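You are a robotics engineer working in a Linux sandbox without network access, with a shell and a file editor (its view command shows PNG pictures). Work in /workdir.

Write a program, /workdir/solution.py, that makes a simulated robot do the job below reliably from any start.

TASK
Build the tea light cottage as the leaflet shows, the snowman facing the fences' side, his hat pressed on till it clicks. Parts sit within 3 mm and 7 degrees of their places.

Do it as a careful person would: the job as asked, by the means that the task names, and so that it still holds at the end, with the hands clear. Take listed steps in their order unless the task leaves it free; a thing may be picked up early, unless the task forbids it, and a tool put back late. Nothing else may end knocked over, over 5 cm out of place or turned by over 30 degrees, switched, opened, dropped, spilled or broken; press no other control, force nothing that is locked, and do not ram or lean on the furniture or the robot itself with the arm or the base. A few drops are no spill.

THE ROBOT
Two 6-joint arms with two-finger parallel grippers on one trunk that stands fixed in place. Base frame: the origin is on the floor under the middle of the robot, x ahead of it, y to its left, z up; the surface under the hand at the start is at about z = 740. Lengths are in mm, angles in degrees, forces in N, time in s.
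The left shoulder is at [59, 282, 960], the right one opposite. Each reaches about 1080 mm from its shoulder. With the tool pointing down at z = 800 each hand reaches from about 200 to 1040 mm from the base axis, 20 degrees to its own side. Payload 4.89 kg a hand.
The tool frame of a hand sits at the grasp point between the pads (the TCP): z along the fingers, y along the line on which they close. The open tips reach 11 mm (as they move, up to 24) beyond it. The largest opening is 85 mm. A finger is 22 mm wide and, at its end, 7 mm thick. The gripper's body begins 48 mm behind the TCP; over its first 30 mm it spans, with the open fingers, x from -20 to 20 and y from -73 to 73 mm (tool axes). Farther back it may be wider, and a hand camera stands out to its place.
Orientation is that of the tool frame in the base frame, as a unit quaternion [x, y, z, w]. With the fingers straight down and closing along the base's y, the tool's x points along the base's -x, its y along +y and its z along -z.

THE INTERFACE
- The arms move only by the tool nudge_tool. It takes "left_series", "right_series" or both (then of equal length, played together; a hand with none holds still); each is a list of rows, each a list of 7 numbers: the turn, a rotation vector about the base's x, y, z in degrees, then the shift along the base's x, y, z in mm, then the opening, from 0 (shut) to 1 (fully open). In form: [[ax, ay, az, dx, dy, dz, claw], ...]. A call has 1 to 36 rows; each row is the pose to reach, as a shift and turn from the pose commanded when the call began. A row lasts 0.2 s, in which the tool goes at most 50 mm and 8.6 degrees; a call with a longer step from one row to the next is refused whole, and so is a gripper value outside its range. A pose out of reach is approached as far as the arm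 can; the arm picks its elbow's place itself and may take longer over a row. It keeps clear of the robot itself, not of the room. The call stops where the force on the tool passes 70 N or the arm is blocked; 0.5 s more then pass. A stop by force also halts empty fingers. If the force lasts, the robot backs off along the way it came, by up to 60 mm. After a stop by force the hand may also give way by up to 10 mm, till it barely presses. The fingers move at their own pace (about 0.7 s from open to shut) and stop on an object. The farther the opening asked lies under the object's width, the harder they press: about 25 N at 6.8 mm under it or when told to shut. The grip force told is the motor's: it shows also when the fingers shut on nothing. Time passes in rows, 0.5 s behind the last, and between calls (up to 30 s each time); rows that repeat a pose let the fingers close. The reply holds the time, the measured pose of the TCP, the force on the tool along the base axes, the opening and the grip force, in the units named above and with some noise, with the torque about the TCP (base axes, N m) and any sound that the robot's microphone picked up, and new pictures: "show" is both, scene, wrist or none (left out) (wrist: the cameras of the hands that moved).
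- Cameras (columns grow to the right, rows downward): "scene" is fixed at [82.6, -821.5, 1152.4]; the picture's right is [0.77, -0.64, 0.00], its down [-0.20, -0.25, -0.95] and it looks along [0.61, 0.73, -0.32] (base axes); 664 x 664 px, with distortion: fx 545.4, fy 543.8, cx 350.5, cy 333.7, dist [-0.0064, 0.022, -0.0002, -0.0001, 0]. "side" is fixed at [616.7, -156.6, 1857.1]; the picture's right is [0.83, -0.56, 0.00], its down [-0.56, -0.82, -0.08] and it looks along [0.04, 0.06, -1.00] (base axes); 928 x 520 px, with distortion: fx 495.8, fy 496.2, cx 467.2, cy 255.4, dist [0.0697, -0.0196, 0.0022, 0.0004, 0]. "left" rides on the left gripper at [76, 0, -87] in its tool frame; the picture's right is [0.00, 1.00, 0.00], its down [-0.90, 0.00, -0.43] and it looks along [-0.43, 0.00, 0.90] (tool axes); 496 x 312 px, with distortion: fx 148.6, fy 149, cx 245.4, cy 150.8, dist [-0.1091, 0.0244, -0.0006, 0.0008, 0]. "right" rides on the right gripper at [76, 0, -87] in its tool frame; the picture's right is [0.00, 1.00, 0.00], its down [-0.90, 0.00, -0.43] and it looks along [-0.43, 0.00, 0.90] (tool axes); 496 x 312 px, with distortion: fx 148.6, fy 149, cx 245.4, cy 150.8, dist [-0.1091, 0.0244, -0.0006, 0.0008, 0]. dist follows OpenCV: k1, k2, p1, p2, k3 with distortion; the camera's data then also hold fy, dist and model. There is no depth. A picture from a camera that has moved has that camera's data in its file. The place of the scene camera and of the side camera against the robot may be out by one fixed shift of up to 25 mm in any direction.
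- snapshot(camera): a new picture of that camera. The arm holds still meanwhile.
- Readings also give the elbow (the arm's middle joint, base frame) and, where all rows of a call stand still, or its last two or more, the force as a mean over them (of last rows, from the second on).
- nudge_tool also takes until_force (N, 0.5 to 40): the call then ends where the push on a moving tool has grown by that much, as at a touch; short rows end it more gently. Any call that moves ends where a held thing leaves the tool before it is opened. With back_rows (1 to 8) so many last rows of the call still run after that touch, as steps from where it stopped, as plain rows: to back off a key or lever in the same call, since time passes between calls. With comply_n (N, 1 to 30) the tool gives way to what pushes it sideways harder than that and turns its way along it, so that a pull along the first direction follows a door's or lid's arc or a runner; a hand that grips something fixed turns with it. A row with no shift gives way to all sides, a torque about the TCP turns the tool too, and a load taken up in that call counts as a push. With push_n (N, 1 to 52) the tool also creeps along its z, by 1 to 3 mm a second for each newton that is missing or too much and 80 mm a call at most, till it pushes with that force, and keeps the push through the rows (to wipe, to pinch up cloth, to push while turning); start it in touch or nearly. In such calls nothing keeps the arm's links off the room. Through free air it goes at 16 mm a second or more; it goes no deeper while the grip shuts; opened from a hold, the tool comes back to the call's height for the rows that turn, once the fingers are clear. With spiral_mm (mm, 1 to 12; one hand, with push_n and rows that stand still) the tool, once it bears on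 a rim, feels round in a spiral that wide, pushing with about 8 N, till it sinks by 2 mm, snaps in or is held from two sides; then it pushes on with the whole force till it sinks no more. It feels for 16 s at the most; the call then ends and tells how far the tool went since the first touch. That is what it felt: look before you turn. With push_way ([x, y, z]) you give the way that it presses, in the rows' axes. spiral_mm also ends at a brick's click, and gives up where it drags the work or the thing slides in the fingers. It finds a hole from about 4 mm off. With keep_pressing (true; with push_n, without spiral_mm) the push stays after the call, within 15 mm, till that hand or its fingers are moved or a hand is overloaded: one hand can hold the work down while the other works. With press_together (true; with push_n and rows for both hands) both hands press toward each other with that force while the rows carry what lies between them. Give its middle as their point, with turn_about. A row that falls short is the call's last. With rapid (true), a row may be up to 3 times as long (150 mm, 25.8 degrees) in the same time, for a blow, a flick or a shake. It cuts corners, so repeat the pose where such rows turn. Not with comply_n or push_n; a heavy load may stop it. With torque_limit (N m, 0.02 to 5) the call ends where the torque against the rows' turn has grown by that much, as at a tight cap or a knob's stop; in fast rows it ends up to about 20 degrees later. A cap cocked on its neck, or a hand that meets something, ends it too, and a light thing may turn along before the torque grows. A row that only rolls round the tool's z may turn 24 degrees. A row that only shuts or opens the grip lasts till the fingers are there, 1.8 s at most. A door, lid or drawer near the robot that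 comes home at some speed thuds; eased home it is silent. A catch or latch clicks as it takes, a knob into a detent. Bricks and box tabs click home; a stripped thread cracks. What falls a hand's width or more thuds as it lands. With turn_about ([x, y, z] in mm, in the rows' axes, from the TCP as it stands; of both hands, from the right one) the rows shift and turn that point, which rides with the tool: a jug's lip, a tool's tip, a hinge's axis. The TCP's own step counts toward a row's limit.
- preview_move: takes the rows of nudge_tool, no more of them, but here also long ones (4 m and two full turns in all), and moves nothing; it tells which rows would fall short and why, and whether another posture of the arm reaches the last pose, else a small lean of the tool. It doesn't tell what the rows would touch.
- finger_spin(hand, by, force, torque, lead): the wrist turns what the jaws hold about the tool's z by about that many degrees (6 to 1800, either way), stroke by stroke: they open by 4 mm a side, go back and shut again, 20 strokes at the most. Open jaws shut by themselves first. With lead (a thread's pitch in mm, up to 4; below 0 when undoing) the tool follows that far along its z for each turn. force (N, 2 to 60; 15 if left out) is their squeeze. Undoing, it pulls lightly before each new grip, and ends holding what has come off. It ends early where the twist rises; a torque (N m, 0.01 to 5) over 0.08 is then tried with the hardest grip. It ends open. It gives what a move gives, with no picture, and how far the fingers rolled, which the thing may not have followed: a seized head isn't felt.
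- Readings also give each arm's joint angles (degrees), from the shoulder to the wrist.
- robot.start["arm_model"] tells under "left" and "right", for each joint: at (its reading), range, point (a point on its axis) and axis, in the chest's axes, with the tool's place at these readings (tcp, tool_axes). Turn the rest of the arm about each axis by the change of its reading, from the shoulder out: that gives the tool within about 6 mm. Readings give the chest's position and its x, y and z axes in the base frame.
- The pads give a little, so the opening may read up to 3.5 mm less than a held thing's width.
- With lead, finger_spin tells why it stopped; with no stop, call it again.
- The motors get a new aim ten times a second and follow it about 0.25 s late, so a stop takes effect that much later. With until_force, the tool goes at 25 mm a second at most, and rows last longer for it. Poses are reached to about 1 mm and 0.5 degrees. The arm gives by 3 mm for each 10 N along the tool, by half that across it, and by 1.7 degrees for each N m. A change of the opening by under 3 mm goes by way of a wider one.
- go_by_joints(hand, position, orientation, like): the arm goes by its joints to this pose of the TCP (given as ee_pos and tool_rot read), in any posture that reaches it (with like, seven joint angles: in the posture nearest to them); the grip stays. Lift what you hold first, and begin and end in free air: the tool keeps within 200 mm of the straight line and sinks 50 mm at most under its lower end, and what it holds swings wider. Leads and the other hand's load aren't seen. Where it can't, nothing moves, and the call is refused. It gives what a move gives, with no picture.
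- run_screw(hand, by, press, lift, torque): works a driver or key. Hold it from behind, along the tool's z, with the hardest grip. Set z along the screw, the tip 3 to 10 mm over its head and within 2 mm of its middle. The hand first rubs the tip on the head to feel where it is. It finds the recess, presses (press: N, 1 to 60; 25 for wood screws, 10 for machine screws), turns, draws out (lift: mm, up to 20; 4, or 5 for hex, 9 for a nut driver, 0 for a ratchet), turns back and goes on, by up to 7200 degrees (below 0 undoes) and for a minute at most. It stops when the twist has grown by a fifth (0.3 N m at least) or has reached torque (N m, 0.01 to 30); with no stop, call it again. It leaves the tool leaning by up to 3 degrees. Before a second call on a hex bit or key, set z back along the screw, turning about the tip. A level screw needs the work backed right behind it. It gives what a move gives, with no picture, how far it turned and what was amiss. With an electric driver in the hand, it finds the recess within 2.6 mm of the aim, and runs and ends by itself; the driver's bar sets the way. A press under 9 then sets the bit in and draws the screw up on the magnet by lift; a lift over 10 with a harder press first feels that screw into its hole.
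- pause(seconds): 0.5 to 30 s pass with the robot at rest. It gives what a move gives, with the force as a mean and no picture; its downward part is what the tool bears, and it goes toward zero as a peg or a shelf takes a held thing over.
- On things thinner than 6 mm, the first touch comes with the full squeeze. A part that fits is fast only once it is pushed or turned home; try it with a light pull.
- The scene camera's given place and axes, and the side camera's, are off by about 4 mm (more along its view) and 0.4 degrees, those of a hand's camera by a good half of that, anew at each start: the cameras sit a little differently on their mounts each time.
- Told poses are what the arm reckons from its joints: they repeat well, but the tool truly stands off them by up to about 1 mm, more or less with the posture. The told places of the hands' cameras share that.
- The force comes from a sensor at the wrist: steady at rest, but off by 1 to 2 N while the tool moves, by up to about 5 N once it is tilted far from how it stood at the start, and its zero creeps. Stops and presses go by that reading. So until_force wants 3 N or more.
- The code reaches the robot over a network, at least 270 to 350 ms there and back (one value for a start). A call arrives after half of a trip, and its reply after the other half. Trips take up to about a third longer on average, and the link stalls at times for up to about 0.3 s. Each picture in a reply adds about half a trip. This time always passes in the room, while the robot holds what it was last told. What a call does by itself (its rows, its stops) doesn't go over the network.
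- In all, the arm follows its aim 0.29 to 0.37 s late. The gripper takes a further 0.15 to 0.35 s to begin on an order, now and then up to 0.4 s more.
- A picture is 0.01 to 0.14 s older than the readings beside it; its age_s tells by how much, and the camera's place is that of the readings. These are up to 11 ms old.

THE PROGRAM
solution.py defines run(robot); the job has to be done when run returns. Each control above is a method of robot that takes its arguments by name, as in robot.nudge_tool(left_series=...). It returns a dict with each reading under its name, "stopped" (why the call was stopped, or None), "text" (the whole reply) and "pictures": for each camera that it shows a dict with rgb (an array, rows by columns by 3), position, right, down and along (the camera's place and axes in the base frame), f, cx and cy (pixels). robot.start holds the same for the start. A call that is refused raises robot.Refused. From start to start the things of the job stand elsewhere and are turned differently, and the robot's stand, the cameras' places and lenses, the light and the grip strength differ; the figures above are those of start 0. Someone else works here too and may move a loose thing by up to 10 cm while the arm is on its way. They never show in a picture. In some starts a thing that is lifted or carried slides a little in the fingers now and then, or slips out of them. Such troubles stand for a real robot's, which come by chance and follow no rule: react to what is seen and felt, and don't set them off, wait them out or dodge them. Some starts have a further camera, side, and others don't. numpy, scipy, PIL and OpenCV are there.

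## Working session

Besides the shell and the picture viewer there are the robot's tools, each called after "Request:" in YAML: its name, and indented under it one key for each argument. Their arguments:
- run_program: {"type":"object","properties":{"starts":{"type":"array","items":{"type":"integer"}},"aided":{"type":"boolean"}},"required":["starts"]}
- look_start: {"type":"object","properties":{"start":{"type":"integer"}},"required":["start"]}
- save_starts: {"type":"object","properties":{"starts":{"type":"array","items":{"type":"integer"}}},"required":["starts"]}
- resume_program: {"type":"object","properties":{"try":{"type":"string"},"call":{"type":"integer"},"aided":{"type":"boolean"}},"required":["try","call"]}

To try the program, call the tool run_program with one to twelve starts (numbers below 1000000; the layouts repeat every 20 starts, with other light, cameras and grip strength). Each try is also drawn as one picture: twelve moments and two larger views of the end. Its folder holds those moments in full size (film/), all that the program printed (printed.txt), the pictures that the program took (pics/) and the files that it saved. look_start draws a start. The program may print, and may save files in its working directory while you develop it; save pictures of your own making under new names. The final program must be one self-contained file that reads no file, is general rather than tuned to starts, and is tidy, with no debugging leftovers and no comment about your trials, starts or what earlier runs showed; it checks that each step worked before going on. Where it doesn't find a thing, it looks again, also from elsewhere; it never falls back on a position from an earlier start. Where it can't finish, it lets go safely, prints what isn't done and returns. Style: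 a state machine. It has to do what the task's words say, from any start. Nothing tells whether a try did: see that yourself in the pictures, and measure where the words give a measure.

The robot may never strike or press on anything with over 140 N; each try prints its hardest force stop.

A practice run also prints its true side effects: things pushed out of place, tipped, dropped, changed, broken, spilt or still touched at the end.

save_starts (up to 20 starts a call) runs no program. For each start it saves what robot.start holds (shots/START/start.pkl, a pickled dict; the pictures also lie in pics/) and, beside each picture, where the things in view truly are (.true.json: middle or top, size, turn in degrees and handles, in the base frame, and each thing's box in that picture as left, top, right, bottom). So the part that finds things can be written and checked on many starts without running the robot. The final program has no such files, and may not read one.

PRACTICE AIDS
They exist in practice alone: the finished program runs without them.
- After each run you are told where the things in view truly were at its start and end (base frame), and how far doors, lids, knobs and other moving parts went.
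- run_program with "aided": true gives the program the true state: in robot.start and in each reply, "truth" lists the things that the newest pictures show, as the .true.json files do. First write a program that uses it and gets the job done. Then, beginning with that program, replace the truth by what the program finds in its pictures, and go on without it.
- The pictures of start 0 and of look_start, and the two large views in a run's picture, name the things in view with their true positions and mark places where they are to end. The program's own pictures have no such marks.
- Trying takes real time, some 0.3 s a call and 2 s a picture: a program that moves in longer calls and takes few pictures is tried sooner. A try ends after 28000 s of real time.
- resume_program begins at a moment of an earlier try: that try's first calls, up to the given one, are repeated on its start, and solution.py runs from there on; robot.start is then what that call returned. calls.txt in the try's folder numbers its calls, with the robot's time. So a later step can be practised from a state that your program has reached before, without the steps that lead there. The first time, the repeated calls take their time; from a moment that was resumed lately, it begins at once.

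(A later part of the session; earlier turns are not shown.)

Request:
run_program:
  starts: [39,52,53,44,46,40]
  aided: true

```text
start 39: the program ran to its end; ended at 2607 s after 724 calls; force stops 0; side effects: none; picture: runs/021_start39/film.png
truly, at the start (base frame, mm): cottage plinth middle [567.0, 10.0, 752.0], turned 98.0 degrees; battery tea light middle [584.0, -236.0, 757.0], turned -154.0 degrees; grooved corner post middle [643.0, 411.0, 789.0], turned -95.0 degrees; grooved corner post middle [639.0, 349.0, 789.0], turned -95.0 degrees; grooved corner post middle [634.0, 287.0, 789.0], turned -95.0 degrees; grooved corner post middle [629.0, 225.0, 789.0], turned -95.0 degrees; door gable middle [796.0, 245.0, 807.0], turned -95.0 degrees; window gable middle [805.0, 365.0, 807.0], turned -95.0 degrees; cottage side wall middle [721.0, 251.0, 785.0], turned -95.0 degrees; standing fir middle [876.0, -200.0, 796.0], turned -90.0 degrees; picket fence middle [756.0, -200.0, 768.0], turned -90.0 degrees; cottage side wall middle [731.0, 371.0, 785.0], turned -95.0 degrees; standing fir middle [816.0, -200.0, 796.0], turned -90.0 degrees; picket fence middle [701.0, -200.0, 768.0], turned -90.0 degrees; gingham roof middle [774.0, -449.0, 795.0], turned 5.0 degrees; red chimney middle [953.0, -256.0, 751.0], turned 88.0 degrees
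truly, at the end (base frame, mm): cottage plinth middle [567.0, 10.0, 752.0], turned 98.0 degrees; battery tea light middle [545.0, 7.0, 777.0], turned -154.0 degrees; grooved corner post middle [579.0, 57.0, 792.0], turned -174.0 degrees; grooved corner post middle [509.0, -250.0, 750.0], turned 125.0 degrees; grooved corner post middle [499.0, 46.0, 792.0], turned -81.0 degrees; grooved corner post middle [512.0, -43.0, 792.0], turned 5.0 degrees; door gable middle [576.0, 11.0, 821.0], turned -96.0 degrees; window gable middle [506.0, 2.0, 821.0], turned -81.0 degrees; cottage side wall middle [539.0, 52.0, 799.0], turned -172.0 degrees; standing fir middle [508.0, 103.0, 799.0], turned -80.0 degrees; picket fence middle [624.0, 107.0, 772.0], turned -81.0 degrees; cottage side wall middle [558.0, -42.0, 796.0], turned 155.0 degrees; standing fir middle [537.0, -95.0, 799.0], turned -81.0 degrees; picket fence middle [649.0, -67.0, 772.0], turned -81.0 degrees; gingham roof middle [559.0, 9.0, 869.0], turned 97.0 degrees; red chimney middle [542.0, 6.0, 915.0], turned 99.0 degrees
Step 6: the window gable has slipped.
Step 7: the door gable has slipped.
Step 8: the side wall has slipped.
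Step 11: the hat has slipped.
Step 12: the roof has slipped.
Step 12: the roof has been moved.
Step 12: the roof is not where it was.
Step 12: the roof does not go into its place.
Step 12: the roof is not in its place.
Step 13: there is no way to grip the chimney.
Step 13: the chimney has slipped.
Step 13: the plinth is not where it was.
Step 13: the plinth is not where it was.
Step 13: the plinth is not where it was.
Step 13: the chimney does not go into its place.
Step 14: the fir has slipped.
The cottage is built.

start 52: the program ran to its end; ended at 2963 s after 863 calls; force stops 1, the hardest at 70 N; side effects: none; picture: runs/021_start52/film.png
truly, at the start (base frame, mm): cottage plinth middle [559.0, 15.0, 752.0], turned 7.0 degrees; battery tea light middle [549.0, -378.0, 773.0], turned 55.0 degrees; grooved corner post middle [547.0, 382.0, 789.0], turned -83.0 degrees; grooved corner post middle [555.0, 321.0, 789.0], turned -83.0 degrees; grooved corner post middle [563.0, 259.0, 789.0], turned -83.0 degrees; grooved corner post middle [570.0, 198.0, 789.0], turned -83.0 degrees; door gable middle [730.0, 251.0, 807.0], turned -83.0 degrees; window gable middle [715.0, 370.0, 807.0], turned -83.0 degrees; cottage side wall middle [656.0, 242.0, 785.0], turned -83.0 degrees; standing fir middle [776.0, -200.0, 796.0], turned -90.0 degrees; picket fence middle [656.0, -200.0, 768.0], turned -90.0 degrees; cottage side wall middle [640.0, 361.0, 785.0], turned -83.0 degrees; standing fir middle [716.0, -200.0, 796.0], turned -90.0 degrees; picket fence middle [601.0, -200.0, 768.0], turned -90.0 degrees; gingham roof middle [737.0, -397.0, 791.0], turned 90.0 degrees; red chimney middle [818.0, -274.0, 754.0], turned 113.0 degrees
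truly, at the end (base frame, mm): cottage plinth middle [559.0, 15.0, 752.0], turned 7.0 degrees; battery tea light middle [557.0, 37.0, 777.0], turned 53.0 degrees; grooved corner post middle [517.0, -8.0, 792.0], turned 7.0 degrees; grooved corner post middle [607.0, 3.0, 792.0], turned 97.0 degrees; grooved corner post middle [597.0, 83.0, 792.0], turned -173.0 degrees; grooved corner post middle [507.0, 71.0, 792.0], turned -83.0 degrees; door gable middle [563.0, -3.0, 821.0], turned 7.0 degrees; window gable middle [553.0, 77.0, 821.0], turned -173.0 degrees; cottage side wall middle [602.0, 43.0, 799.0], turned -83.0 degrees; standing fir middle [653.0, 73.0, 799.0], turned 8.0 degrees; picket fence middle [656.0, -43.0, 772.0], turned -172.0 degrees; cottage side wall middle [512.0, 32.0, 799.0], turned -83.0 degrees; standing fir middle [455.0, 47.0, 799.0], turned -172.0 degrees; picket fence middle [481.0, -66.0, 772.0], turned -173.0 degrees; gingham roof middle [558.0, 37.0, 869.0], turned 7.0 degrees; red chimney middle [558.0, 37.0, 915.0], turned -83.0 degrees
Step 4: the post has slipped.
Step 4: nothing carries the post.
Step 6: the window gable has slipped.
Step 6: the window gable does not go into its place.
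Step 6: the window gable does not go into its place.
Step 6: the window gable has slipped.
Step 7: the door gable does not go into its place.
Step 7: the door gable does not go into its place.
Step 7: the door gable does not go into its place.
Step 7: the door gable does not go into its place.
Step 9: the side wall has slipped.
Step 10: the snowman has slipped.
Step 11: the hat has slipped.
Step 13: the chimney has slipped.
Step 13: the plinth is not where it was.
Step 13: the plinth is not where it was.
Step 13: the plinth is not where it was.
Step 14: the fir has slipped.
Step 15: the fir has slipped.
The cottage is built.

start 53: the program ran to its end; ended at 2196 s after 511 calls; force stops 0; side effects: none; picture: runs/021_start53/film.png
truly, at the start (base frame, mm): cottage plinth middle [618.0, -36.0, 752.0], turned -180.0 degrees; battery tea light middle [409.0, -425.0, 757.0], turned -48.0 degrees; grooved corner post middle [494.0, 361.0, 789.0], turned -74.0 degrees; grooved corner post middle [512.0, 302.0, 789.0], turned -74.0 degrees; grooved corner post middle [529.0, 242.0, 789.0], turned -74.0 degrees; grooved corner post middle [546.0, 182.0, 789.0], turned -74.0 degrees; door gable middle [696.0, 260.0, 807.0], turned -74.0 degrees; window gable middle [662.0, 376.0, 807.0], turned -74.0 degrees; cottage side wall middle [624.0, 239.0, 785.0], turned -74.0 degrees; standing fir middle [726.0, -250.0, 796.0], turned -90.0 degrees; picket fence middle [606.0, -250.0, 768.0], turned -90.0 degrees; cottage side wall middle [590.0, 355.0, 785.0], turned -74.0 degrees; standing fir middle [666.0, -250.0, 796.0], turned -90.0 degrees; picket fence middle [551.0, -250.0, 768.0], turned -90.0 degrees; gingham roof middle [654.0, -457.0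, 791.0], turned 65.0 degrees; red chimney middle [480.0, -381.0, 770.0], turned 150.0 degrees
truly, at the end (base frame, mm): cottage plinth middle [618.0, -36.0, 752.0], turned -180.0 degrees; battery tea light middle [618.0, -59.0, 777.0], turned -54.0 degrees; grooved corner post middle [663.0, -18.0, 792.0], turned -179.0 degrees; grooved corner post middle [572.0, -19.0, 792.0], turned -90.0 degrees; grooved corner post middle [573.0, -99.0, 792.0], turned 1.0 degrees; grooved corner post middle [664.0, -98.0, 792.0], turned 90.0 degrees; door gable middle [617.0, -18.0, 821.0], turned 1.0 degrees; window gable middle [619.0, -98.0, 821.0], turned -179.0 degrees; cottage side wall middle [572.0, -59.0, 799.0], turned -89.0 degrees; standing fir middle [455.0, -85.0, 767.0], turned 3.0 degrees; picket fence middle [604.0, -251.0, 768.0], turned -90.0 degrees; cottage side wall middle [664.0, -57.0, 799.0], turned -89.0 degrees; standing fir middle [718.0, -80.0, 799.0], turned 1.0 degrees; picket fence middle [549.0, -251.0, 768.0], turned -90.0 degrees; gingham roof middle [618.0, -58.0, 869.0], turned -179.0 degrees; red chimney middle [618.0, -58.0, 915.0], turned -179.0 degrees
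Step 11: the hat has slipped.
Step 12: the roof has slipped.
Step 12: the fingers met something over the roof.
Step 12: the fingers met something over the roof.
Step 12: the roof lies otherwise than it seemed.
Step 13: the chimney has slipped.
Step 15: the fir is not in its place.
Step 15: the fir is not where it was.
Step 15: the fir is not where it was.
Step 15: the fir is not where it was.
Step 15: the fir is not where it was.
Step 15: the fir lies otherwise than it seemed.
Step 15: the fir is not where it was.
Step 15: the fir is not where it was.
Step 15: there is no way to grip the fir.
Step 15: the fir is not where it was.
Step 15: the fir is not where it was.
Step 15: the fir is not where it was.
Not done: fir, fence, fence.

start 44: the program ran to its end; ended at 1918 s after 434 calls; force stops 0; side effects: none; picture: runs/021_start44/film.png
truly, at the start (base frame, mm): cottage plinth middle [665.0, -32.0, 752.0], turned -88.0 degrees; battery tea light middle [499.0, -84.0, 757.0], turned -2.0 degrees; grooved corner post middle [516.0, 346.0, 789.0], turned -84.0 degrees; grooved corner post middle [523.0, 284.0, 789.0], turned -84.0 degrees; grooved corner post middle [529.0, 223.0, 789.0], turned -84.0 degrees; grooved corner post middle [536.0, 161.0, 789.0], turned -84.0 degrees; door gable middle [696.0, 211.0, 807.0], turned -84.0 degrees; window gable middle [684.0, 330.0, 807.0], turned -84.0 degrees; cottage side wall middle [622.0, 203.0, 785.0], turned -84.0 degrees; standing fir middle [717.0, -254.0, 796.0], turned -91.0 degrees; picket fence middle [597.0, -252.0, 768.0], turned -91.0 degrees; cottage side wall middle [609.0, 322.0, 785.0], turned -84.0 degrees; standing fir middle [657.0, -253.0, 796.0], turned -91.0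 degrees; picket fence middle [542.0, -251.0, 768.0], turned -91.0 degrees; gingham roof middle [633.0, -487.0, 791.0], turned -136.0 degrees; red chimney middle [397.0, -221.0, 754.0], turned 43.0 degrees
truly, at the end (base frame, mm): cottage plinth middle [665.0, -32.0, 752.0], turned -88.0 degrees; battery tea light middle [687.0, -31.0, 777.0], turned 124.0 degrees; grooved corner post middle [645.0, 12.0, 792.0], turned -87.0 degrees; grooved corner post middle [648.0, -78.0, 792.0], turned 2.0 degrees; grooved corner post middle [730.0, -123.0, 770.0], turned 14.0 degrees; grooved corner post middle [723.0, 64.0, 770.0], turned -178.0 degrees; door gable middle [657.0, 97.0, 799.0], turned 95.0 degrees; window gable middle [727.0, -40.0, 799.0], turned -97.0 degrees; cottage side wall middle [622.0, 203.0, 785.0], turned -84.0 degrees; standing fir middle [717.0, -254.0, 796.0], turned -91.0 degrees; picket fence middle [597.0, -252.0, 768.0], turned -91.0 degrees; cottage side wall middle [609.0, 322.0, 785.0], turned -84.0 degrees; standing fir middle [657.0, -253.0, 796.0], turned -91.0 degrees; picket fence middle [542.0, -251.0, 768.0], turned -91.0 degrees; gingham roof middle [633.0, -487.0, 791.0], turned -136.0 degrees; red chimney middle [397.0, -221.0, 754.0], turned 43.0 degrees
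Step 1: the tea light has slipped.
Step 1: the tea light has slipped.
Step 3: the post has slipped.
Step 6: the window gable has slipped.
Step 6: the window gable has slipped.
Step 6: the window gable is not in its place.
Step 6: the window gable lies otherwise than it seemed.
Step 7: the door gable has slipped.
Step 7: the fingers did not close on the door gable.
Step 7: the fingers did not close on the door gable.
Step 7: the fingers did not close on the door gable.
Step 7: the fingers did not close on the door gable.
Step 7: the fingers did not close on the door gable.
Step 7: the fingers did not close on the door gable.
Step 7: the door gable lies otherwise than it seemed.
Step 7: the door gable lies otherwise than it seemed.
Step 7: the fingers did not close on the door gable.
Step 7: the fingers did not close on the door gable.
Step 7: the fingers did not close on the door gable.
Not done: door gable, side wall, side wall, snowman, hat, roof, chimney, fir, fir, fence, fence.

start 46: the program ran to its end; ended at 2602 s after 659 calls; force stops 0; side effects: none; picture: runs/021_start46/film.png
truly, at the start (base frame, mm): cottage plinth middle [643.0, 18.0, 752.0], turned 158.0 degrees; battery tea light middle [591.0, -440.0, 757.0], turned 175.0 degrees; grooved corner post middle [532.0, 387.0, 789.0], turned -74.0 degrees; grooved corner post middle [549.0, 328.0, 789.0], turned -74.0 degrees; grooved corner post middle [566.0, 268.0, 789.0], turned -74.0 degrees; grooved corner post middle [583.0, 209.0, 789.0], turned -74.0 degrees; door gable middle [733.0, 286.0, 807.0], turned -74.0 degrees; window gable middle [700.0, 401.0, 807.0], turned -74.0 degrees; cottage side wall middle [660.0, 265.0, 785.0], turned -74.0 degrees; standing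 fir middle [767.0, -191.0, 796.0], turned -89.0 degrees; picket fence middle [647.0, -193.0, 768.0], turned -89.0 degrees; cottage side wall middle [628.0, 380.0, 785.0], turned -74.0 degrees; standing fir middle [707.0, -192.0, 796.0], turned -89.0 degrees; picket fence middle [592.0, -194.0, 768.0], turned -89.0 degrees; gingham roof middle [787.0, -319.0, 791.0], turned 151.0 degrees; red chimney middle [624.0, -298.0, 770.0], turned -122.0 degrees
truly, at the end (base frame, mm): cottage plinth middle [643.0, 19.0, 752.0], turned 157.0 degrees; battery tea light middle [635.0, -1.0, 777.0], turned 178.0 degrees; grooved corner post middle [692.0, 18.0, 792.0], turned 158.0 degrees; grooved corner post middle [609.0, 53.0, 792.0], turned -113.0 degrees; grooved corner post middle [577.0, -21.0, 792.0], turned -23.0 degrees; grooved corner post middle [661.0, -56.0, 792.0], turned 67.0 degrees; door gable middle [650.0, 36.0, 821.0], turned -23.0 degrees; window gable middle [619.0, -38.0, 821.0], turned 158.0 degrees; cottage side wall middle [593.0, 16.0, 799.0], turned -113.0 degrees; standing fir middle [813.0, -166.0, 751.0], turned -11.0 degrees; picket fence middle [643.0, -194.0, 768.0], turned -89.0 degrees; cottage side wall middle [677.0, -19.0, 799.0], turned -113.0 degrees; standing fir middle [718.0, -61.0, 799.0], turned 158.0 degrees; picket fence middle [591.0, -195.0, 768.0], turned -89.0 degrees; gingham roof middle [635.0, -1.0, 869.0], turned 157.0 degrees; red chimney middle [635.0, 0.0, 915.0], turned -112.0 degrees
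Step 10: the snowman has slipped.
Step 10: the snowman is not where it was.
Step 10: there is no way to grip the snowman.
Step 10: the snowman is not in its place.
Step 11: the hat has slipped.
Step 12: the roof has slipped.
Step 13: the chimney has slipped.
Step 14: the fir lies otherwise than it seemed.
Step 14: the fir lies otherwise than it seemed.
Step 14: stopped in row 2 (right hand): the held thing left the tool; the commanded pose is now the measured one.
Step 14: the fingers did not close on the fir.
Step 14: the fir lies otherwise than it seemed.
Step 14: the fir has slipped.
Step 14: the fir lies otherwise than it seemed.
Step 14: the fingers did not close on the fir.
Step 14: the fir has slipped.
Step 14: the fingers did not close on the fir.
Step 14: the fingers did not close on the fir.
Step 15: there is no way to grip the fir.
Step 15: there is no way to grip the fir.
Step 15: there is no way to grip the fir.
Step 15: there is no way to grip the fir.
Step 15: there is no way to grip the fir.
Step 15: there is no way to grip the fir.
Step 15: there is no way to grip the fir.
Step 15: there is no way to grip the fir.
Step 15: there is no way to grip the fir.
Step 15: there is no way to grip the fir.
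Step 15: there is no way to grip the fir.
Step 15: there is no way to grip the fir.
Not done: fir, fence, fence.

start 40: the program ran to its end; ended at 2152 s after 493 calls; force stops 0; side effects: none; picture: runs/021_start40/film.png
truly, at the start (base frame, mm): cottage plinth middle [609.0, 10.0, 752.0], turned -9.0 degrees; battery tea light middle [761.0, -173.0, 757.0], turned -177.0 degrees; grooved corner post middle [595.0, 367.0, 789.0], turned -95.0 degrees; grooved corner post middle [589.0, 306.0, 789.0], turned -95.0 degrees; grooved corner post middle [583.0, 244.0, 789.0], turned -95.0 degrees; grooved corner post middle [578.0, 182.0, 789.0], turned -95.0 degrees; door gable middle [745.0, 199.0, 807.0], turned -95.0 degrees; window gable middle [756.0, 319.0, 807.0], turned -95.0 degrees; cottage side wall middle [670.0, 206.0, 785.0], turned -95.0 degrees; standing fir middle [826.0, -250.0, 796.0], turned -90.0 degrees; picket fence middle [706.0, -250.0, 768.0], turned -90.0 degrees; cottage side wall middle [682.0, 326.0, 785.0], turned -95.0 degrees; standing fir middle [766.0, -250.0, 796.0], turned -90.0 degrees; picket fence middle [651.0, -250.0, 768.0], turned -90.0 degrees; gingham roof middle [753.0, -458.0, 791.0], turned -89.0 degrees; red chimney middle [527.0, -423.0, 754.0], turned 86.0 degrees
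truly, at the end (base frame, mm): cottage plinth middle [609.0, 10.0, 752.0], turned -9.0 degrees; battery tea light middle [613.0, 32.0, 777.0], turned -175.0 degrees; grooved corner post middle [561.0, -1.0, 792.0], turned -9.0 degrees; grooved corner post middle [651.0, -14.0, 792.0], turned 81.0 degrees; grooved corner post middle [663.0, 66.0, 792.0], turned 171.0 degrees; grooved corner post middle [574.0, 80.0, 792.0], turned -99.0 degrees; door gable middle [605.0, -8.0, 821.0], turned -9.0 degrees; window gable middle [618.0, 74.0, 821.0], turned -9.0 degrees; cottage side wall middle [657.0, 26.0, 799.0], turned -98.0 degrees; standing fir middle [826.0, -250.0, 796.0], turned -90.0 degrees; picket fence middle [706.0, -250.0, 768.0], turned -90.0 degrees; cottage side wall middle [568.0, 40.0, 799.0], turned -99.0 degrees; standing fir middle [766.0, -250.0, 796.0], turned -90.0 degrees; picket fence middle [651.0, -250.0, 768.0], turned -90.0 degrees; gingham roof middle [611.0, 31.0, 869.0], turned -9.0 degrees; red chimney middle [527.0, -423.0, 754.0], turned 86.0 degrees
Step 7: the door gable has slipped.
Step 7: the door gable has slipped.
Step 7: the door gable lies otherwise than it seemed.
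Step 10: the snowman has slipped.
Step 10: the snowman is not in its place.
Step 12: the roof has slipped.
Step 12: the fingers met something over the roof.
Step 12: the fingers met something over the roof.
Step 12: the fingers met something over the roof.
Step 12: the fingers met something over the roof.
Step 12: the fingers met something over the roof.
Step 12: the fingers met something over the roof.
Step 12: the fingers met something over the roof.
Step 12: the fingers met something over the roof.
Step 12: the fingers met something over the roof.
Step 12: the fingers met something over the roof.
Step 12: the fingers met something over the roof.
Not done: roof, chimney, fir, fir, fence, fence.
```

```bash
cd /workdir; grep -c FUZZ runs/021_*/dev.txt; echo; awk '/=== 11 roof/,0' runs/021_start39/dev.txt | grep -vE "^    (settle|place d|inspect)|F-STOP" | cut -c1-165 | head -75
```

```text
runs/021_start39/dev.txt:7
runs/021_start40/dev.txt:3
runs/021_start44/dev.txt:4
runs/021_start46/dev.txt:5
runs/021_start52/dev.txt:8
runs/021_start53/dev.txt:3

c346 choose->LOOK 0s === 11 roof right cost 1.8 final True
c353 look->PICK 10s [ 773.  -451.4  809.4] l10 [err [-1.   0.2  0.4] yaw 0 tilt 10/10] slant 10 w14
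    strayed False sh0.69
c358 pick->CARRY 0s w 14.1
  FUZZ drop roof at 22/25 [558.3 -18.4 970. ]
c364 recover->SEARCH 0s Step 12: the roof has slipped.
    best plinth sh-7.57 g-7670 [563.9  28.1 760. ] l0 4s
    track plinth False d[0. 0. 0.] -0.0 q0.15
    best roof sh0.56 g1673 [555.7   9.5 817.5] l0 3s
c367 search->CHOOSE 8s 
c367 choose->LOOK 0s === 11 roof left cost 1.3 final True
c375 look->PICK 16s [547.3  30.1 821.9] l90 [err [-36.9  41.2 -33.1] yaw 27 tilt 90/45] slant 0 w5
    strayed True sh-0.61
c379 recover->CHOOSE 0s Step 12: the roof has been moved.
c379 choose->LOOK 2s === 11 roof right cost 4.6 final False
    best roof sh0.12 g255 [615.1 -25.7 817.5] l0 4s
c385 recover->CHOOSE 0s Step 12: the roof is not where it was.
c385 choose->SEARCH 0s 
    track plinth True d[ 0.2 -0.3 -0.6] 0.0 q0.49
    best roof sh0.29 g395 [647.   -1.6 781.5] l129 4s
    best roof sh0.29 g395 [647.   -1.6 781.5] l129 3s
    best roof sh0.29 g394 [647.   -1.6 781.5] l129 4s
c391 search->CHOOSE 12s 
c391 choose->LOOK 1s === 11 roof right cost 8.5 final False
    best roof sh0.41 g879 [645.3  -0.4 781.5] l129 6s
c400 look->PICK 32s [645.3  -0.3 781.1] l129 [err [-1.3  0.6  0.1] yaw -0 tilt 129/130] slant 30 w5
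c405 pick->CARRY 0s w 6.1
    c406 [] z952.1 F[-0.9, -1.3, 0.9] T[-0.07, -0.31, -0.15] w6.1  heard: thud
    load foot[-0.2  0.1 -0.1] rot[0.  0.2 0.1] [err [0.5 0.5 0.1] yaw 0 tilt 90/90]
    load foot[-0.2  0.1 -0.1] rot[0.  0.2 0.1] [err [ 0.2  0.4 -0. ] yaw 0 tilt 90/90]
      landed [ 0.   0.6 -1. ] 0.3 f3
      landed [ 0.   0.6 -0.9] 0.3 f6
c411 seat->CHECK 0s height 0.6 side [0.  0.6] 0.3
    placed roof d0.6 a0.4 [ 0.   0.4 -0.5] [-0.   0.4 -0. ] q0.66
    in_place True sh0.25
c414 check->CHOOSE 0s 
c414 choose->LOOK 0s === 11 roof right cost 5.7 final True
    best roof sh0.37 g103 [ 398.2 -220.4  802. ] l90 3s
    best roof sh0.49 g274 [ 398.3 -220.3  802. ] l90 4s
c419 look->PICK 21s [ 398.3 -220.1  801.9] l90 [err [-0.7  0.7 -0.1] yaw 0 tilt 90/90] slant 60 w14
    strayed False sh0.59
c424 pick->CARRY 0s w 14.1
    load foot[-0.1  0.4 -0.2] rot[-0.  -0.1  0.2] [err [-1.5  0.5  0.3] yaw 0 tilt 0/0]
    load foot[-0.1  0.5 -0.3] rot[-0.1 -0.1  0.2] [err [-0.8  0.5 -0. ] yaw 0 tilt 0/0]
      landed [-0.3 -0.1 19. ] -0.1 f3
c430 seat->ALIGN 0s height 24.9 side [-0.3  0.1] -0.1
    load foot[-0.1  0.4 -0.4] rot[-0.1 -0.1  0.1] [err [-0.6  0.2  0.5] yaw 0 tilt 0/0]
      landed [ 0.3  0.1 19.3] 0.4 f3
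c434 seat->ALIGN 0s height 25.2 side [ 0.4 -0. ] 0.4
    load foot[-0.2  0.4 -0.3] rot[-0.1 -0.1  0.1] [err [-0.7  0.9  0.5] yaw 0 tilt 0/0]
      landed [ 0.9 -0.9 19.3] 0.0 f3
c438 seat->ALIGN 0s height 25.3 side [ 1.  -0.7] 0.0
    load foot[-0.2  0.4 -0.3] rot[-0.1 -0.1  0.1] [err [-0.9 -0.   0.7] yaw 0 tilt 0/0]
      landed [-0.6  1.  19.3] 0.5 f3
c442 seat->ALIGN 0s height 25.6 side [-0.5  1.3] 0.6
    load foot[-0.1  0.4 -0.4] rot[-0.1 -0.1  0.1] [err [-0.7  0.1 -0.3] yaw 0 tilt 0/0]
      landed [-1.9 -1.4 19.6] 0.6 f3
c446 seat->ALIGN 0s height 25.1 side [-1.2 -0.7] 0.5
    load foot[-0.1  0.4 -0.4] rot[-0.1 -0.1  0.1] [err [-0.8  0.3  0.7] yaw 0 tilt 0/0]
      landed [-0.   1.9 19.5] -0.4 f3
c450 seat->ALIGN 0s height 25.1 side [0.  1.5] -0.4
    load foot[-0.2  0.4 -0.3] rot[-0.1 -0.1  0.1] [err [-0.7  0.5  0.3] yaw 0 tilt 0/0]
      landed [ 1.1  1.2 19.4] 0.0 f3
c455 recover->CARRY 0s Step 12: the roof does not go into its place.
    load foot[-0.   0.3 -0.2] rot[ 0.  -0.   0.2] [err [-0.7  0.4 -0.1] yaw 0 tilt 0/0]
    load foot[-0.1  0.4 -0.3] rot[-0.  -0.1  0.1] [err [-0.7  0.9  0.2] yaw 0 tilt 0/0]
      landed [-1.3 -1.1 19.3] 0.6 f3
c460 seat->ALIGN 0s height 25.2 side [-1.5 -0.9] 0.6
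    load foot[-0.1  0.3 -0.4] rot[-0.  -0.1  0.1] [err [-1.3  0.6 -0.1] yaw 0 tilt 0/0]
      landed [-2.5  1.4 19.3] -0.0 f3
c464 seat->ALIGN 0s height 25.3 side [-2.6  1.5] -0.0
    load foot[-0.1  0.3 -0.4] rot[-0.  -0.1  0.1] [err [-0.4  0.6 -0. ] yaw 0 tilt 0/0]
      landed [-0.4 -2.1 13.2] 0.0 f3
    load foot[-0.2 -0.  -0.4] rot[ 0.3 -0.2 -0.2] [err [-1.2  0.8  0.2] yaw 0 tilt 1/1]
c469 seat->ALIGN 0s height 20.2 side [-1.  -2.9] 0.1
```

```bash
cd /workdir; awk '/=== 11 roof/,0' runs/021_start40/dev.txt | grep -vE "^    (place d|inspect)" | cut -c1-165 | head -40; echo ......53; awk '/=== 14 fir/,0' runs/021_start53/dev.txt | grep -vE "^    (inspect)" | cut -c1-165 | head -42
```

```text
c341 choose->LOOK 0s === 11 roof right cost 1.7 final True
    settle roof sh0.76 [ 752.6 -459.1  806.2] 91 l7
    settle roof sh0.76 [ 752.6 -459.1  806.2] 91 l7
    settle roof sh0.76 [ 752.6 -459.1  806.2] -89 l7
    settle roof sh0.37 [ 754.8 -469.3  777.2] 91 l129
    settle roof sh0.30 [ 737.1 -470.9  777.7] 63 l129
    settle roof sh0.74 [ 752.7 -459.   806.3] 91 l7
    settle roof sh0.74 [ 752.7 -459.1  806.3] 91 l7
    settle roof sh0.74 [ 752.6 -459.1  806.3] -89 l7
    settle roof sh0.35 [ 754.6 -466.6  776.7] 91 l129
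    settle roof sh0.25 [ 736.6 -463.4  777.4] 31 l129
c347 look->PICK 15s [ 752.7 -459.   806.3] l7 [err [-0.4  0.7  1.1] yaw -0 tilt 7/7] slant 7 w14
    strayed False sh0.70
c352 pick->CARRY 0s w 14.1
  FUZZ drop roof at 24/26 [612.3  32.1 968.7]
    c355 [] z1010.3 F[0.1, -0.2, 0.1] T[0.05, 0.03, 0.0] w39.3  heard: thud
c358 recover->SEARCH 0s Step 12: the roof has slipped.
    best plinth sh-6.45 g-7525 [610.8  12.  760. ] l0 5s
    track plinth False d[0. 0. 0.] 0.0 q0.11
    best roof sh0.60 g2057 [599.8  35.3 820.7] l1 4s
c363 search->CHOOSE 10s 
c363 choose->LOOK 1s === 11 roof left cost 4.8 final True
    settle roof sh0.64 [602.9  34.7 823.4] 74 l5
    settle roof sh0.78 [615.7  38.5 822.7] 121 l90
    settle roof sh0.77 [594.1  49.8 821.9] -151 l90
    settle roof sh0.67 [602.5  50.3 781.6] -93 l129
    settle roof sh0.67 [606.6  43.2 781.6] -118 l129
    settle roof sh0.69 [617.8  35.3 821.8] 121 l90
    settle roof sh0.75 [608.7  45.4 821.9] 179 l90
    settle roof sh0.73 [593.9  42.2 822.3] -150 l90
    settle roof sh0.65 [604.7  46.6 781.3] -96 l129
    settle roof sh0.61 [598.5  44.4 781.4] -61 l129
c369 look->PICK 26s [608.7  45.4 821.9] l90 [err [ -3.6  -1.8 -47.1] yaw 8 tilt 90/0] slant 0 w5
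    strayed False sh0.47
    c372 [6] z881.2 F[1.8, -0.3, -0.4] T[-0.04, 0.01, -0.01] w17.2 F-STOP 
c373 recover->CHOOSE 0s Step 12: the fingers met something over the roof.
c373 choose->LOOK 2s === 11 roof right cost 6.1 final False
    settle roof sh0.75 [610.9  47.3 821.9] -178 l90
    settle roof sh0.75 [594.1  24.9 822. ] -61 l90
    settle roof sh0.74 [624.5  22.2 822.1] 61 l90
......53
c388 choose->LOOK 0s === 14 fir right cost 1.5 final True
    settle fir sh0.61 [ 724.6 -260.5  746. ] 93 l0
    settle fir sh0.42 [ 725.4 -254.8  756. ] 89 l0
    settle fir sh0.43 [ 725.4 -255.   756. ] -91 l0
    settle fir sh0.58 [ 724.8 -265.2  756.1] 93 l0
    settle fir sh0.58 [ 724.8 -265.7  756.1] -87 l0
c390 look->PICK 3s [ 724.6 -260.5  746. ] l0 [err [-1.4  2.5 -1.5] yaw 3 tilt 0/16] slant 0 w8
    strayed False sh0.50
c395 pick->CARRY 0s w 8.1
    load foot[0.  0.1 3.8] rot[-0.  -0.   0.2] [err [ 1.8  0.  -4.8] yaw -0 tilt 0/16]
    place d[0.1 0.1 0.2] q0.95
    load foot[0.  0.1 9.8] rot[-0.  -0.   0.2] [err [  2.1  -0.1 -10.9] yaw -0 tilt 0/16]
    place d[-0.1  0.3  0.2] q0.96
    c400 [6] z842.5 F[0.3, -0.4, -0.6] T[0.06, 0.06, 0.0] w8.1 F-STOP 
      landed [-0.1 -0.6 -2.4] 0.4 f6
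c400 seat->CHECK 0s height -2.4 side [-0.1 -0.6] 0.4
    place d[-0.2  0.4  0.1] q0.89
    placed fir d0.8 a0.8 [-0.2  0.2 -0.4] [-0.5  0.4  0.4] q0.33
    in_place False sh-3.11
    place d[-0.2 -0.  -0.2] q0.87
    placed fir d2.7 a2.0 [ 0.5 -1.1 -2.2] [ 0.6 -0.3 -1.9] q0.20
    in_place False sh-3.11
c406 recover->CHOOSE 0s Step 15: the fir is not in its place.
c406 choose->LOOK 0s === 14 fir left cost 1.4 final True
    settle fir sh-1.83 [511.6 -76.7 750. ] 8 l0
    settle fir sh-0.79 [495.2 -79.5 750. ] 4 l0
    settle fir sh-0.78 [495.  -79.6 750.1] -176 l0
    settle fir sh-0.37 [430.7 -87.8 763.8] 96 l90
    settle fir sh-0.54 [483.  -83.1 762.9] 1 l8
    best fir sh0.30 g95 [438.5 -86.3 739.3] l28 2s
    settle fir sh-0.00 [463.4 -83.2 739.9] -0 l0
    settle fir sh0.12 [470.4 -83.1 740. ] 0 l0
    settle fir sh0.12 [470.5 -83.1 740. ] -180 l0
    settle fir sh-0.06 [508.4 -67.5 744. ] -77 l90
    settle fir sh-0.19 [415.9 -84.1 744. ] 80 l90
c412 recover->CHOOSE 0s Step 15: the fir is not where it was.
c412 choose->SEARCH 0s 
    best fir sh0.16 g44 [462.7 -83.7 736.3] l7 3s
    best fir sh0.22 g58 [523.  -89.9 734.2] l65 3s
    best fir sh0.23 g67 [524.  -81.9 736.8] l67 3s
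c417 search->CHOOSE 9s 
c417 choose->LOOK 0s === 14 fir right cost 6.4 final True
```

```bash
cd /workdir; awk '/=== 5 window/,0' runs/021_start44/dev.txt | grep -vE "^    (settle|place d|inspect)|F-STOP" | cut -c1-160 | head -48; echo ......46; awk '/=== 13 fir/,0' runs/021_start46/dev.txt | grep -E "===|look->|recover|FUZZ|pick->|placed|track" | cut -c1-150 | head -36; grep FUZZ runs/021_start{46,53,52,39}/dev.txt | cut -c15-
```

```text
c190 choose->LOOK 0s === 5 window gable left cost 1.6 final True
c192 look->PICK 0s [684.2 330.6 746.6] l0 [err [0.2 0.4 0.6] yaw -0 tilt 0/0] slant 0 w6
c197 pick->CARRY 0s w 6.1
  FUZZ drop window gable at 9/20 [701.8 219.8 982.4]
    c199 [] z1036.3 F[-0.5, 0.8, -0.2] T[-0.12, -0.06, 0.01] w30.7  heard: thud
c202 recover->SEARCH 0s Step 6: the window gable has slipped.
    best window gable sh0.78 g1308 [706.  127.2 740. ] l0 3s
c205 search->CHOOSE 4s 
c205 choose->LOOK 0s === 5 window gable left cost 1.6 final True
c211 look->PICK 10s [706.1 127.1 739.8] l0 [err [0.1 2.1 2.8] yaw -4 tilt 0/87] slant 0 w6
    strayed False sh0.72
    c216 [] z890.1 F[-0.2, -0.5, -0.2] T[0.06, -0.03, 0.02] w0.0 stopped in row 7 (left hand): the held thing left the tool; the commanded pose is now the measu
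c217 recover->SEARCH 0s Step 6: the window gable has slipped.
    best window gable sh0.65 g1557 [707.4 128.4 740. ] l0 3s
c221 search->CHOOSE 5s 
c221 choose->LOOK 0s === 5 window gable left cost 1.6 final True
c227 look->PICK 11s [707.1 127.1 739.9] l0 [err [0.1 2.1 2.9] yaw -5 tilt 0/87] slant 0 w6
    strayed False sh0.74
c232 pick->CARRY 0s w 6.1
    load foot[0.1 0.2 0.6] rot[-0.   0.   0.5] [err [-0.7  2.   2.8] yaw -5 tilt 0/87]
    load foot[0.  0.1 0. ] rot[-0.   0.   0.5] [err [-0.2  2.3  2.7] yaw -4 tilt 0/87]
      landed [ 0.5 -1.4 56.5] -0.1 f6
      landed [-0.8 -0.9 37. ] -0.1 f13
    load foot[ 2.7  0.2 -0. ] rot[-0.   1.5  0.7] [err [  0.5 -13.2  -2.8] yaw -1 tilt 1/112]
c239 seat->ALIGN 0s height 81.3 side [-2.4 -0.1] -0.4
    load foot[ 0.1 -0.   0.3] rot[ 0.  0. -0.] [err [  0.3 -13.2  -3.2] yaw -2 tilt 0/113]
      landed [ 0.1 -0.5 43.4] 0.2 f6
c245 seat->CHECK 0s height -13.8 side [0.5 0. ] 0.2
    placed window gable d2.7 a5.5 [-1.3 -1.7  2.1] [0.1 1.3 5.3] q0.53
    in_place False sh0.74
    placed window gable d4.1 a5.1 [ 2.3 -0.6  4. ] [-0.1 -1.3  4.9] q0.34
    in_place False sh0.74
c252 recover->CHOOSE 0s Step 6: the window gable is not in its place.
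c252 choose->LOOK 0s === 5 window gable right cost 1.7 final True
    best window gable sh0.74 g1913 [724.    2.1 747.1] l8 3s
c259 recover->CHOOSE 0s Step 6: the window gable lies otherwise than it seemed.
c259 choose->LOOK 0s === 5 window gable left cost 2.6 final True
c267 look->PICK 10s [723.8  16.3 750.2] l0 [err [-1.2 18.3  3.2] yaw 1 tilt 0/123] slant 0 w6
c272 pick->CARRY 0s w 6.1
    load foot[ 0.   0.1 -0.6] rot[-0.   0.   0.4] [err [-0.7 18.6  4. ] yaw -0 tilt 0/123]
    load foot[0.1 0.2 0.1] rot[-0.   0.   0.4] [err [-1.1 19.1  2.1] yaw 0 tilt 0/123]
      landed [ 0.   1.2 61. ] 0.1 f6
      landed [ 0.6  1.4 60.8] 0.1 f13
    load foot[-3.8  0.2  0. ] rot[-0.  -2.1  0.6] [err [-1.4 20.7  3.1] yaw 0 tilt 2/122]
c279 seat->ALIGN 0s height 81.3 side [-3.5  0.4] -0.0
    load foot[ 0.1  0.  -0.3] rot[-0.   0.   0.1] [err [-1.5 21.1  2.9] yaw -1 tilt 0/120]
      landed [ 0.9 -0.1 59.7] -0.1 f6
c285 seat->CHECK 0s height -13.1 side [ 0.4 -0.2] -0.0
......46
c414 choose->LOOK 0s === 13 fir right cost 1.7 final True
    track large tray True d[ 0.2 -0.2 -0.1] -0.1 q0.58
c416 recover->CHOOSE 0s Step 14: the fir lies otherwise than it seemed.
c416 choose->LOOK 0s === 13 fir right cost 2.4 final True
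c421 recover->CHOOSE 0s Step 14: the fir lies otherwise than it seemed.
c421 choose->LOOK 0s === 13 fir right cost 2.4 final True
    track large tray True d[-0.5  0.4  0.5] 0.0 q0.61
c424 look->PICK 8s [ 772.5 -179.1  746. ] l0 [err [-2.5 -2.1 -1.5] yaw -60 tilt 0/21] slant 0 w8
c429 recover->CHOOSE 0s Step 14: stopped in row 2 (right hand): the held thing left the tool; the commanded pose is now the measured one.
c429 choose->LOOK 0s === 13 fir right cost 3.6 final True
c432 look->PICK 11s [ 774.7 -168.8  746. ] l0 [err [-5.3 -3.8  1.5] yaw 2 tilt 0/38] slant 0 w8
c438 recover->CHOOSE 0s Step 14: the fingers did not close on the fir.
c438 choose->LOOK 0s === 13 fir right cost 4.0 final True
c442 recover->CHOOSE 0s Step 14: the fir lies otherwise than it seemed.
c442 choose->LOOK 1s === 13 fir right cost 11.6 final False
c449 look->PICK 4s [ 723.1 -177.7  760.1] l90 [err [0.9 0.2 0.1] yaw -0 tilt 90/90] slant 45 w41
c454 pick->CARRY 0s w 41.9
  FUZZ drop fir at 23/23 [ 707.  -191.4  842.1]
c460 recover->SEARCH 0s Step 14: the fir has slipped.
c464 choose->LOOK 1s === 13 fir left cost 9.0 final False
c470 recover->CHOOSE 0s Step 14: the fir lies otherwise than it seemed.
c470 choose->LOOK 2s === 13 fir right cost 8.5 final False
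c479 look->PICK 4s [ 705.5 -192.6  761. ] l90 [err [ 1.  -0.4 -6. ] yaw -1 tilt 90/81] slant 15 w41
c485 recover->CHOOSE 0s Step 14: the fingers did not close on the fir.
c485 choose->LOOK 1s === 13 fir left cost 8.7 final False
c493 look->PICK 3s [ 686.8 -192.5  760.5] l90 [err [1.3 0.6 0.5] yaw 0 tilt 90/90] slant 15 w41
c498 pick->CARRY 0s w 41.9
    placed fir d0.3 a0.6 [-0.2  0.6  0.2] [ 0.4  0.2 -0.5] q0.96
c506 choose->LOOK 1s === 13 fir right cost 10.0 final False
c515 look->PICK 2s [399.4 -79.6 744. ] l90 [err [ 0.1 -0.3  0. ] yaw 0 tilt 90/90] slant 45 w41
c520 pick->CARRY 0s w 41.9
c524 recover->SEARCH 0s Step 14: the fir has slipped.
c528 choose->LOOK 2s === 13 fir right cost 8.4 final False
c535 look->PICK 4s [ 711.  -217.2  761.7] l90 [err [ 0.8 -0.3 -1.3] yaw -1 tilt 90/86] slant 15 w41
c541 recover->CHOOSE 0s Step 14: the fingers did not close on the fir.
c541 choose->LOOK 2s === 13 fir right cost 9.0 final False
46/dev.txt:  FUZZ drop snowman at 10/13 [519.    2.8 825.1]
46/dev.txt:  FUZZ drop hat at 18/18 [551.4  83.7 856.2]
46/dev.txt:  FUZZ drop roof at 10/20 [ 736.1 -212.8  969.4]
46/dev.txt:  FUZZ drop chimney at 7/16 [ 625.  -268.2  961. ]
46/dev.txt:  FUZZ drop fir at 23/23 [ 707.  -191.4  842.1]
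53/dev.txt:  FUZZ drop hat at 5/19 [ 450.  -427.5  855.3]
53/dev.txt:  FUZZ drop roof at 16/18 [ 623.  -114.8  918.9]
53/dev.txt:  FUZZ drop chimney at 10/18 [ 525.6 -273.6  960.8]
52/dev.txt:  FUZZ drop post at 14/18 [542.2 142.9 838.1]
52/dev.txt:  FUZZ drop window gable at 12/17 [613.5 199.  931.5]
52/dev.txt:  FUZZ drop side wall at 6/11 [636.6 185.8 909.1]
52/dev.txt:  FUZZ drop snowman at 25/43 [548.1 -83.5 904.5]
52/dev.txt:  FUZZ drop hat at 5/14 [ 505.6 -165.   880.7]
52/dev.txt:  FUZZ drop chimney at 18/21 [612.9 -29.7 961.5]
52/dev.txt:  FUZZ drop fir at 12/18 [458.4 -59.6 870.4]
52/dev.txt:  FUZZ drop fir at 19/41 [728.4 -75.7 870.4]
39/dev.txt:  FUZZ drop window gable at 14/21 [619.3 148.9 932.2]
39/dev.txt:  FUZZ drop door gable at 5/15 [778.5 223.  932.3]
39/dev.txt:  FUZZ drop side wall at 17/24 [609.7  78.6 960.3]
39/dev.txt:  FUZZ drop hat at 10/12 [596.3 100.3 880.7]
39/dev.txt:  FUZZ drop roof at 22/25 [558.3 -18.4 970. ]
39/dev.txt:  FUZZ drop chimney at 9/22 [ 743.  -241.1  836.4]
39/dev.txt:  FUZZ drop fir at 7/13 [ 674.7 -154.9  870.5]
```

```bash
cd /workdir; awk '/=== 2 post/,/=== 8 side/' runs/021_start52/dev.txt | grep -vE "^    (settle|inspect)|F-STOP|seat->ALIGN" | awk '/=== 3 post/,0' | cut -c1-140 | awk '/landed/{n++; if(n>6&&n%7) next} /load foot/{m++; if(m>8&&m%7) next} /place d/{k++; if(k>8&&k%7) next} {print}' | head -80
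```

```text
c74 choose->LOOK 0s === 3 post left cost 1.4 final True
c76 look->PICK 0s [562.3 259.2 746.3] l0 [err [-0.6  0.2  0.3] yaw 0 tilt 0/0] slant 0 w20
c81 pick->CARRY 0s w 19.9
  FUZZ drop post at 14/18 [542.2 142.9 838.1]
c86 recover->SEARCH 0s Step 4: the post has slipped.
    best post sh0.62 g56 [542.4 143.1 740. ] l0 3s
c89 search->CHOOSE 4s 
c89 choose->LOOK 0s === 3 post left cost 1.3 final True
c95 look->PICK 10s [542.  143.1 740. ] l0 [err [ 0.   0.1 -0. ] yaw -1 tilt 0/0] slant 0 w20
    strayed False sh0.62
c100 pick->CARRY 0s w 19.9
    load foot[ 0.1  0.2 17.6] rot[-0.   0.   0.2] [err [ -0.5  -0.3 -16.9] yaw -1 tilt 0/0]
    place d[ 0.2 -0.2  0.3] q0.86
    load foot[ 0.1  0.2 16.9] rot[-0.   0.   0.2] [err [  0.4  -0.4 -16.8] yaw -1 tilt 0/0]
    place d[0.4 0.  0.3] q0.87
c106 recover->CARRY 0s Step 4: nothing carries the post.
    load foot[ 0.   0.2 17.9] rot[-0.  -0.   0.2] [err [ -0.   -0.5 -18.1] yaw -1 tilt 0/0]
    place d[ 0.3 -0.   0.2] q0.90
    load foot[-0.   0.2 -0.3] rot[-0.   0.   0.2] [err [-0.2  0.2  0.5] yaw -1 tilt 0/0]
    place d[ 0.4 -0.2  0.2] q0.86
      landed [-0.   0.3 -0.9] -0.2 f6
c111 seat->CHECK 0s height -0.9 side [-0.   0.3] -0.2
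    place d[ 0.1 -0.   0. ] q0.80
    placed post d1.1 a0.2 [ 0.7  0.4 -0.8] [-0.1 -0.1  0.2] q0.83
    in_place True sh0.69
c114 check->CHOOSE 0s 
c114 choose->LOOK 0s === 4 post left cost 1.2 final True
c116 look->PICK 0s [570.4 197.2 746.3] l0 [err [ 0.3 -0.8  0.3] yaw 0 tilt 0/0] slant 0 w20
c121 pick->CARRY 0s w 19.9
    load foot[-0.2  0.2 -0.4] rot[-0.  -0.1  0.2] [err [-0.7 -0.6  0.1] yaw -0 tilt 0/0]
    place d[-0.3 -0.3  0.2] q0.84
    load foot[-0.1  0.3 -0.3] rot[-0.  -0.   0.2] [err [-0.3  0.2  0.7] yaw -1 tilt 0/0]
    place d[-0.2 -0.5  0.3] q0.83
      landed [-0.1  0.4 -0.3] -0.2 f6
c126 seat->CHECK 0s height -0.3 side [-0.1  0.4] -0.2
    place d[ 0.1 -0.   0.1] q0.86
    placed post d0.4 a1.1 [-0.2  0.6 -0.3] [0.3 0.3 1. ] q0.87
    in_place True sh0.60
c129 check->CHOOSE 0s 
c129 choose->LOOK 0s === 5 window gable left cost 1.4 final True
c131 look->PICK 0s [714.9 369.9 746. ] l0 [err [-0.2 -0.1 -0. ] yaw 0 tilt 0/0] slant 0 w6
c136 pick->CARRY 0s w 5.9
  FUZZ drop window gable at 12/17 [613.5 199.  931.5]
    c138 [] z985.3 F[-1.1, -0.2, 0.9] T[0.02, -0.15, -0.01] w30.8  heard: thud
c141 recover->SEARCH 0s Step 6: the window gable has slipped.
    best window gable sh0.92 g6180 [616.4 194.8 756.4] l85 3s
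c145 search->CHOOSE 4s 
c145 choose->LOOK 3s === 5 window gable left cost 9.5 final False
c152 look->PICK 6s [616.4 194.6 759.3] l88 [err [ 0.   0.2 -0.1] yaw -0 tilt 88/88] slant 43 w78
    strayed False sh0.94
c157 pick->CARRY 0s w 77.6
    load foot[2.6 0.4 2.1] rot[-0.2  0.2 -0.2] [err [-0.   0.2  0.8] yaw 0 tilt 0/1]
    load foot[2.5 0.5 2.3] rot[-0.3  0.  -0.3] [err [0.1 0.7 0.5] yaw 0 tilt 0/1]
      landed [-0.2 -0.9  9.6] -0.0 f3
      landed [ 0.3 -1.4  9.8] -0.1 f3
      landed [ 0.1 -0.5  8.9] 0.1 f3
      landed [-0.1 -0.3  9.6] -0.3 f3
    place d[ 0.9 -0.1 -0.1] q0.92
      landed [0.5 0.6 9.1] 0.1 f3
    load foot[2.2 0.5 2.4] rot[-0.3 -0.  -0.3] [err [-0.7  0.2  1.1] yaw 0 tilt 0/0]
c188 recover->CARRY 0s Step 6: the window gable does not go into its place.
    place d[ 1.   0.  -0.2] q0.91
      landed [-0.2 -0.1  9.8] 1.2 f3
    load foot[2.3 0.5 2.4] rot[-0.3 -0.  -0.3] [err [-0.5  0.6  1. ] yaw 0 tilt 0/0]
c218 recover->CARRY 0s Step 6: the window gable does not go into its place.
    c220 [12] z874.2 F[1.7, 1.4, 1.9] T[-0.13, 0.38, -0.12] w0.0 stopped in row 4 (left hand): the force on the tool passed its limit at 70 
    c221 [] z874.3 F[1.3, 1.2, 1.5] T[-0.08, 0.29, -0.09] w8.1  stops so far: 1, the hardest at 70 N
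c221 recover->SEARCH 0s Step 6: the window gable has slipped.
    c222 [] z894.8 F[-0.5, 0.3, 1.0] T[-0.05, -0.03, 0.0] w8.1  stops so far: 1, the hardest at 70 N
    c223 [] z894.9 F[-0.6, 0.4, 0.8] T[-0.06, -0.07, 0.0] w85.1  stops so far: 1, the hardest at 70 N
    c224 [] z895.2 F[-0.8, -0.3, 0.6] T[0.03, -0.1, 0.0] w85.1  stops so far: 1, the hardest at 70 N
    c225 [] z894.5 F[-0.8, -0.3, 0.6] T[0.04, -0.09, -0.01] w85.1  stops so far: 1, the hardest at 70 N
    track small tray True d[ 5.2  3.7 -0.3] -1.4 q0.49
    best window gable sh0.93 g2330 [721.2 371.2 746.5] l3 3s
c225 search->CHOOSE 4s 
c225 choose->LOOK 0s === 5 window gable left cost 2.3 final True
    c226 [] z895.0 F[-0.4, -0.4, 0.7] T[0.05, -0.04, -0.01] w85.1  stops so far: 1, the hardest at 70 N
    c227 [] z872.7 F[-0.4, -0.3, 0.7] T[0.04, -0.05, 0.0] w85.1  stops so far: 1, the hardest at 70 N
    c228 [] z872.4 F[-1.3, 0.4, 0.6] T[-0.05, -0.16, 0.0] w85.1  stops so far: 1, the hardest at 70 N
    c229 [] z872.8 F[-0.5, -0.3, 0.9] T[0.01, -0.06, 0.0] w85.1  stops so far: 1, the hardest at 70 N
```

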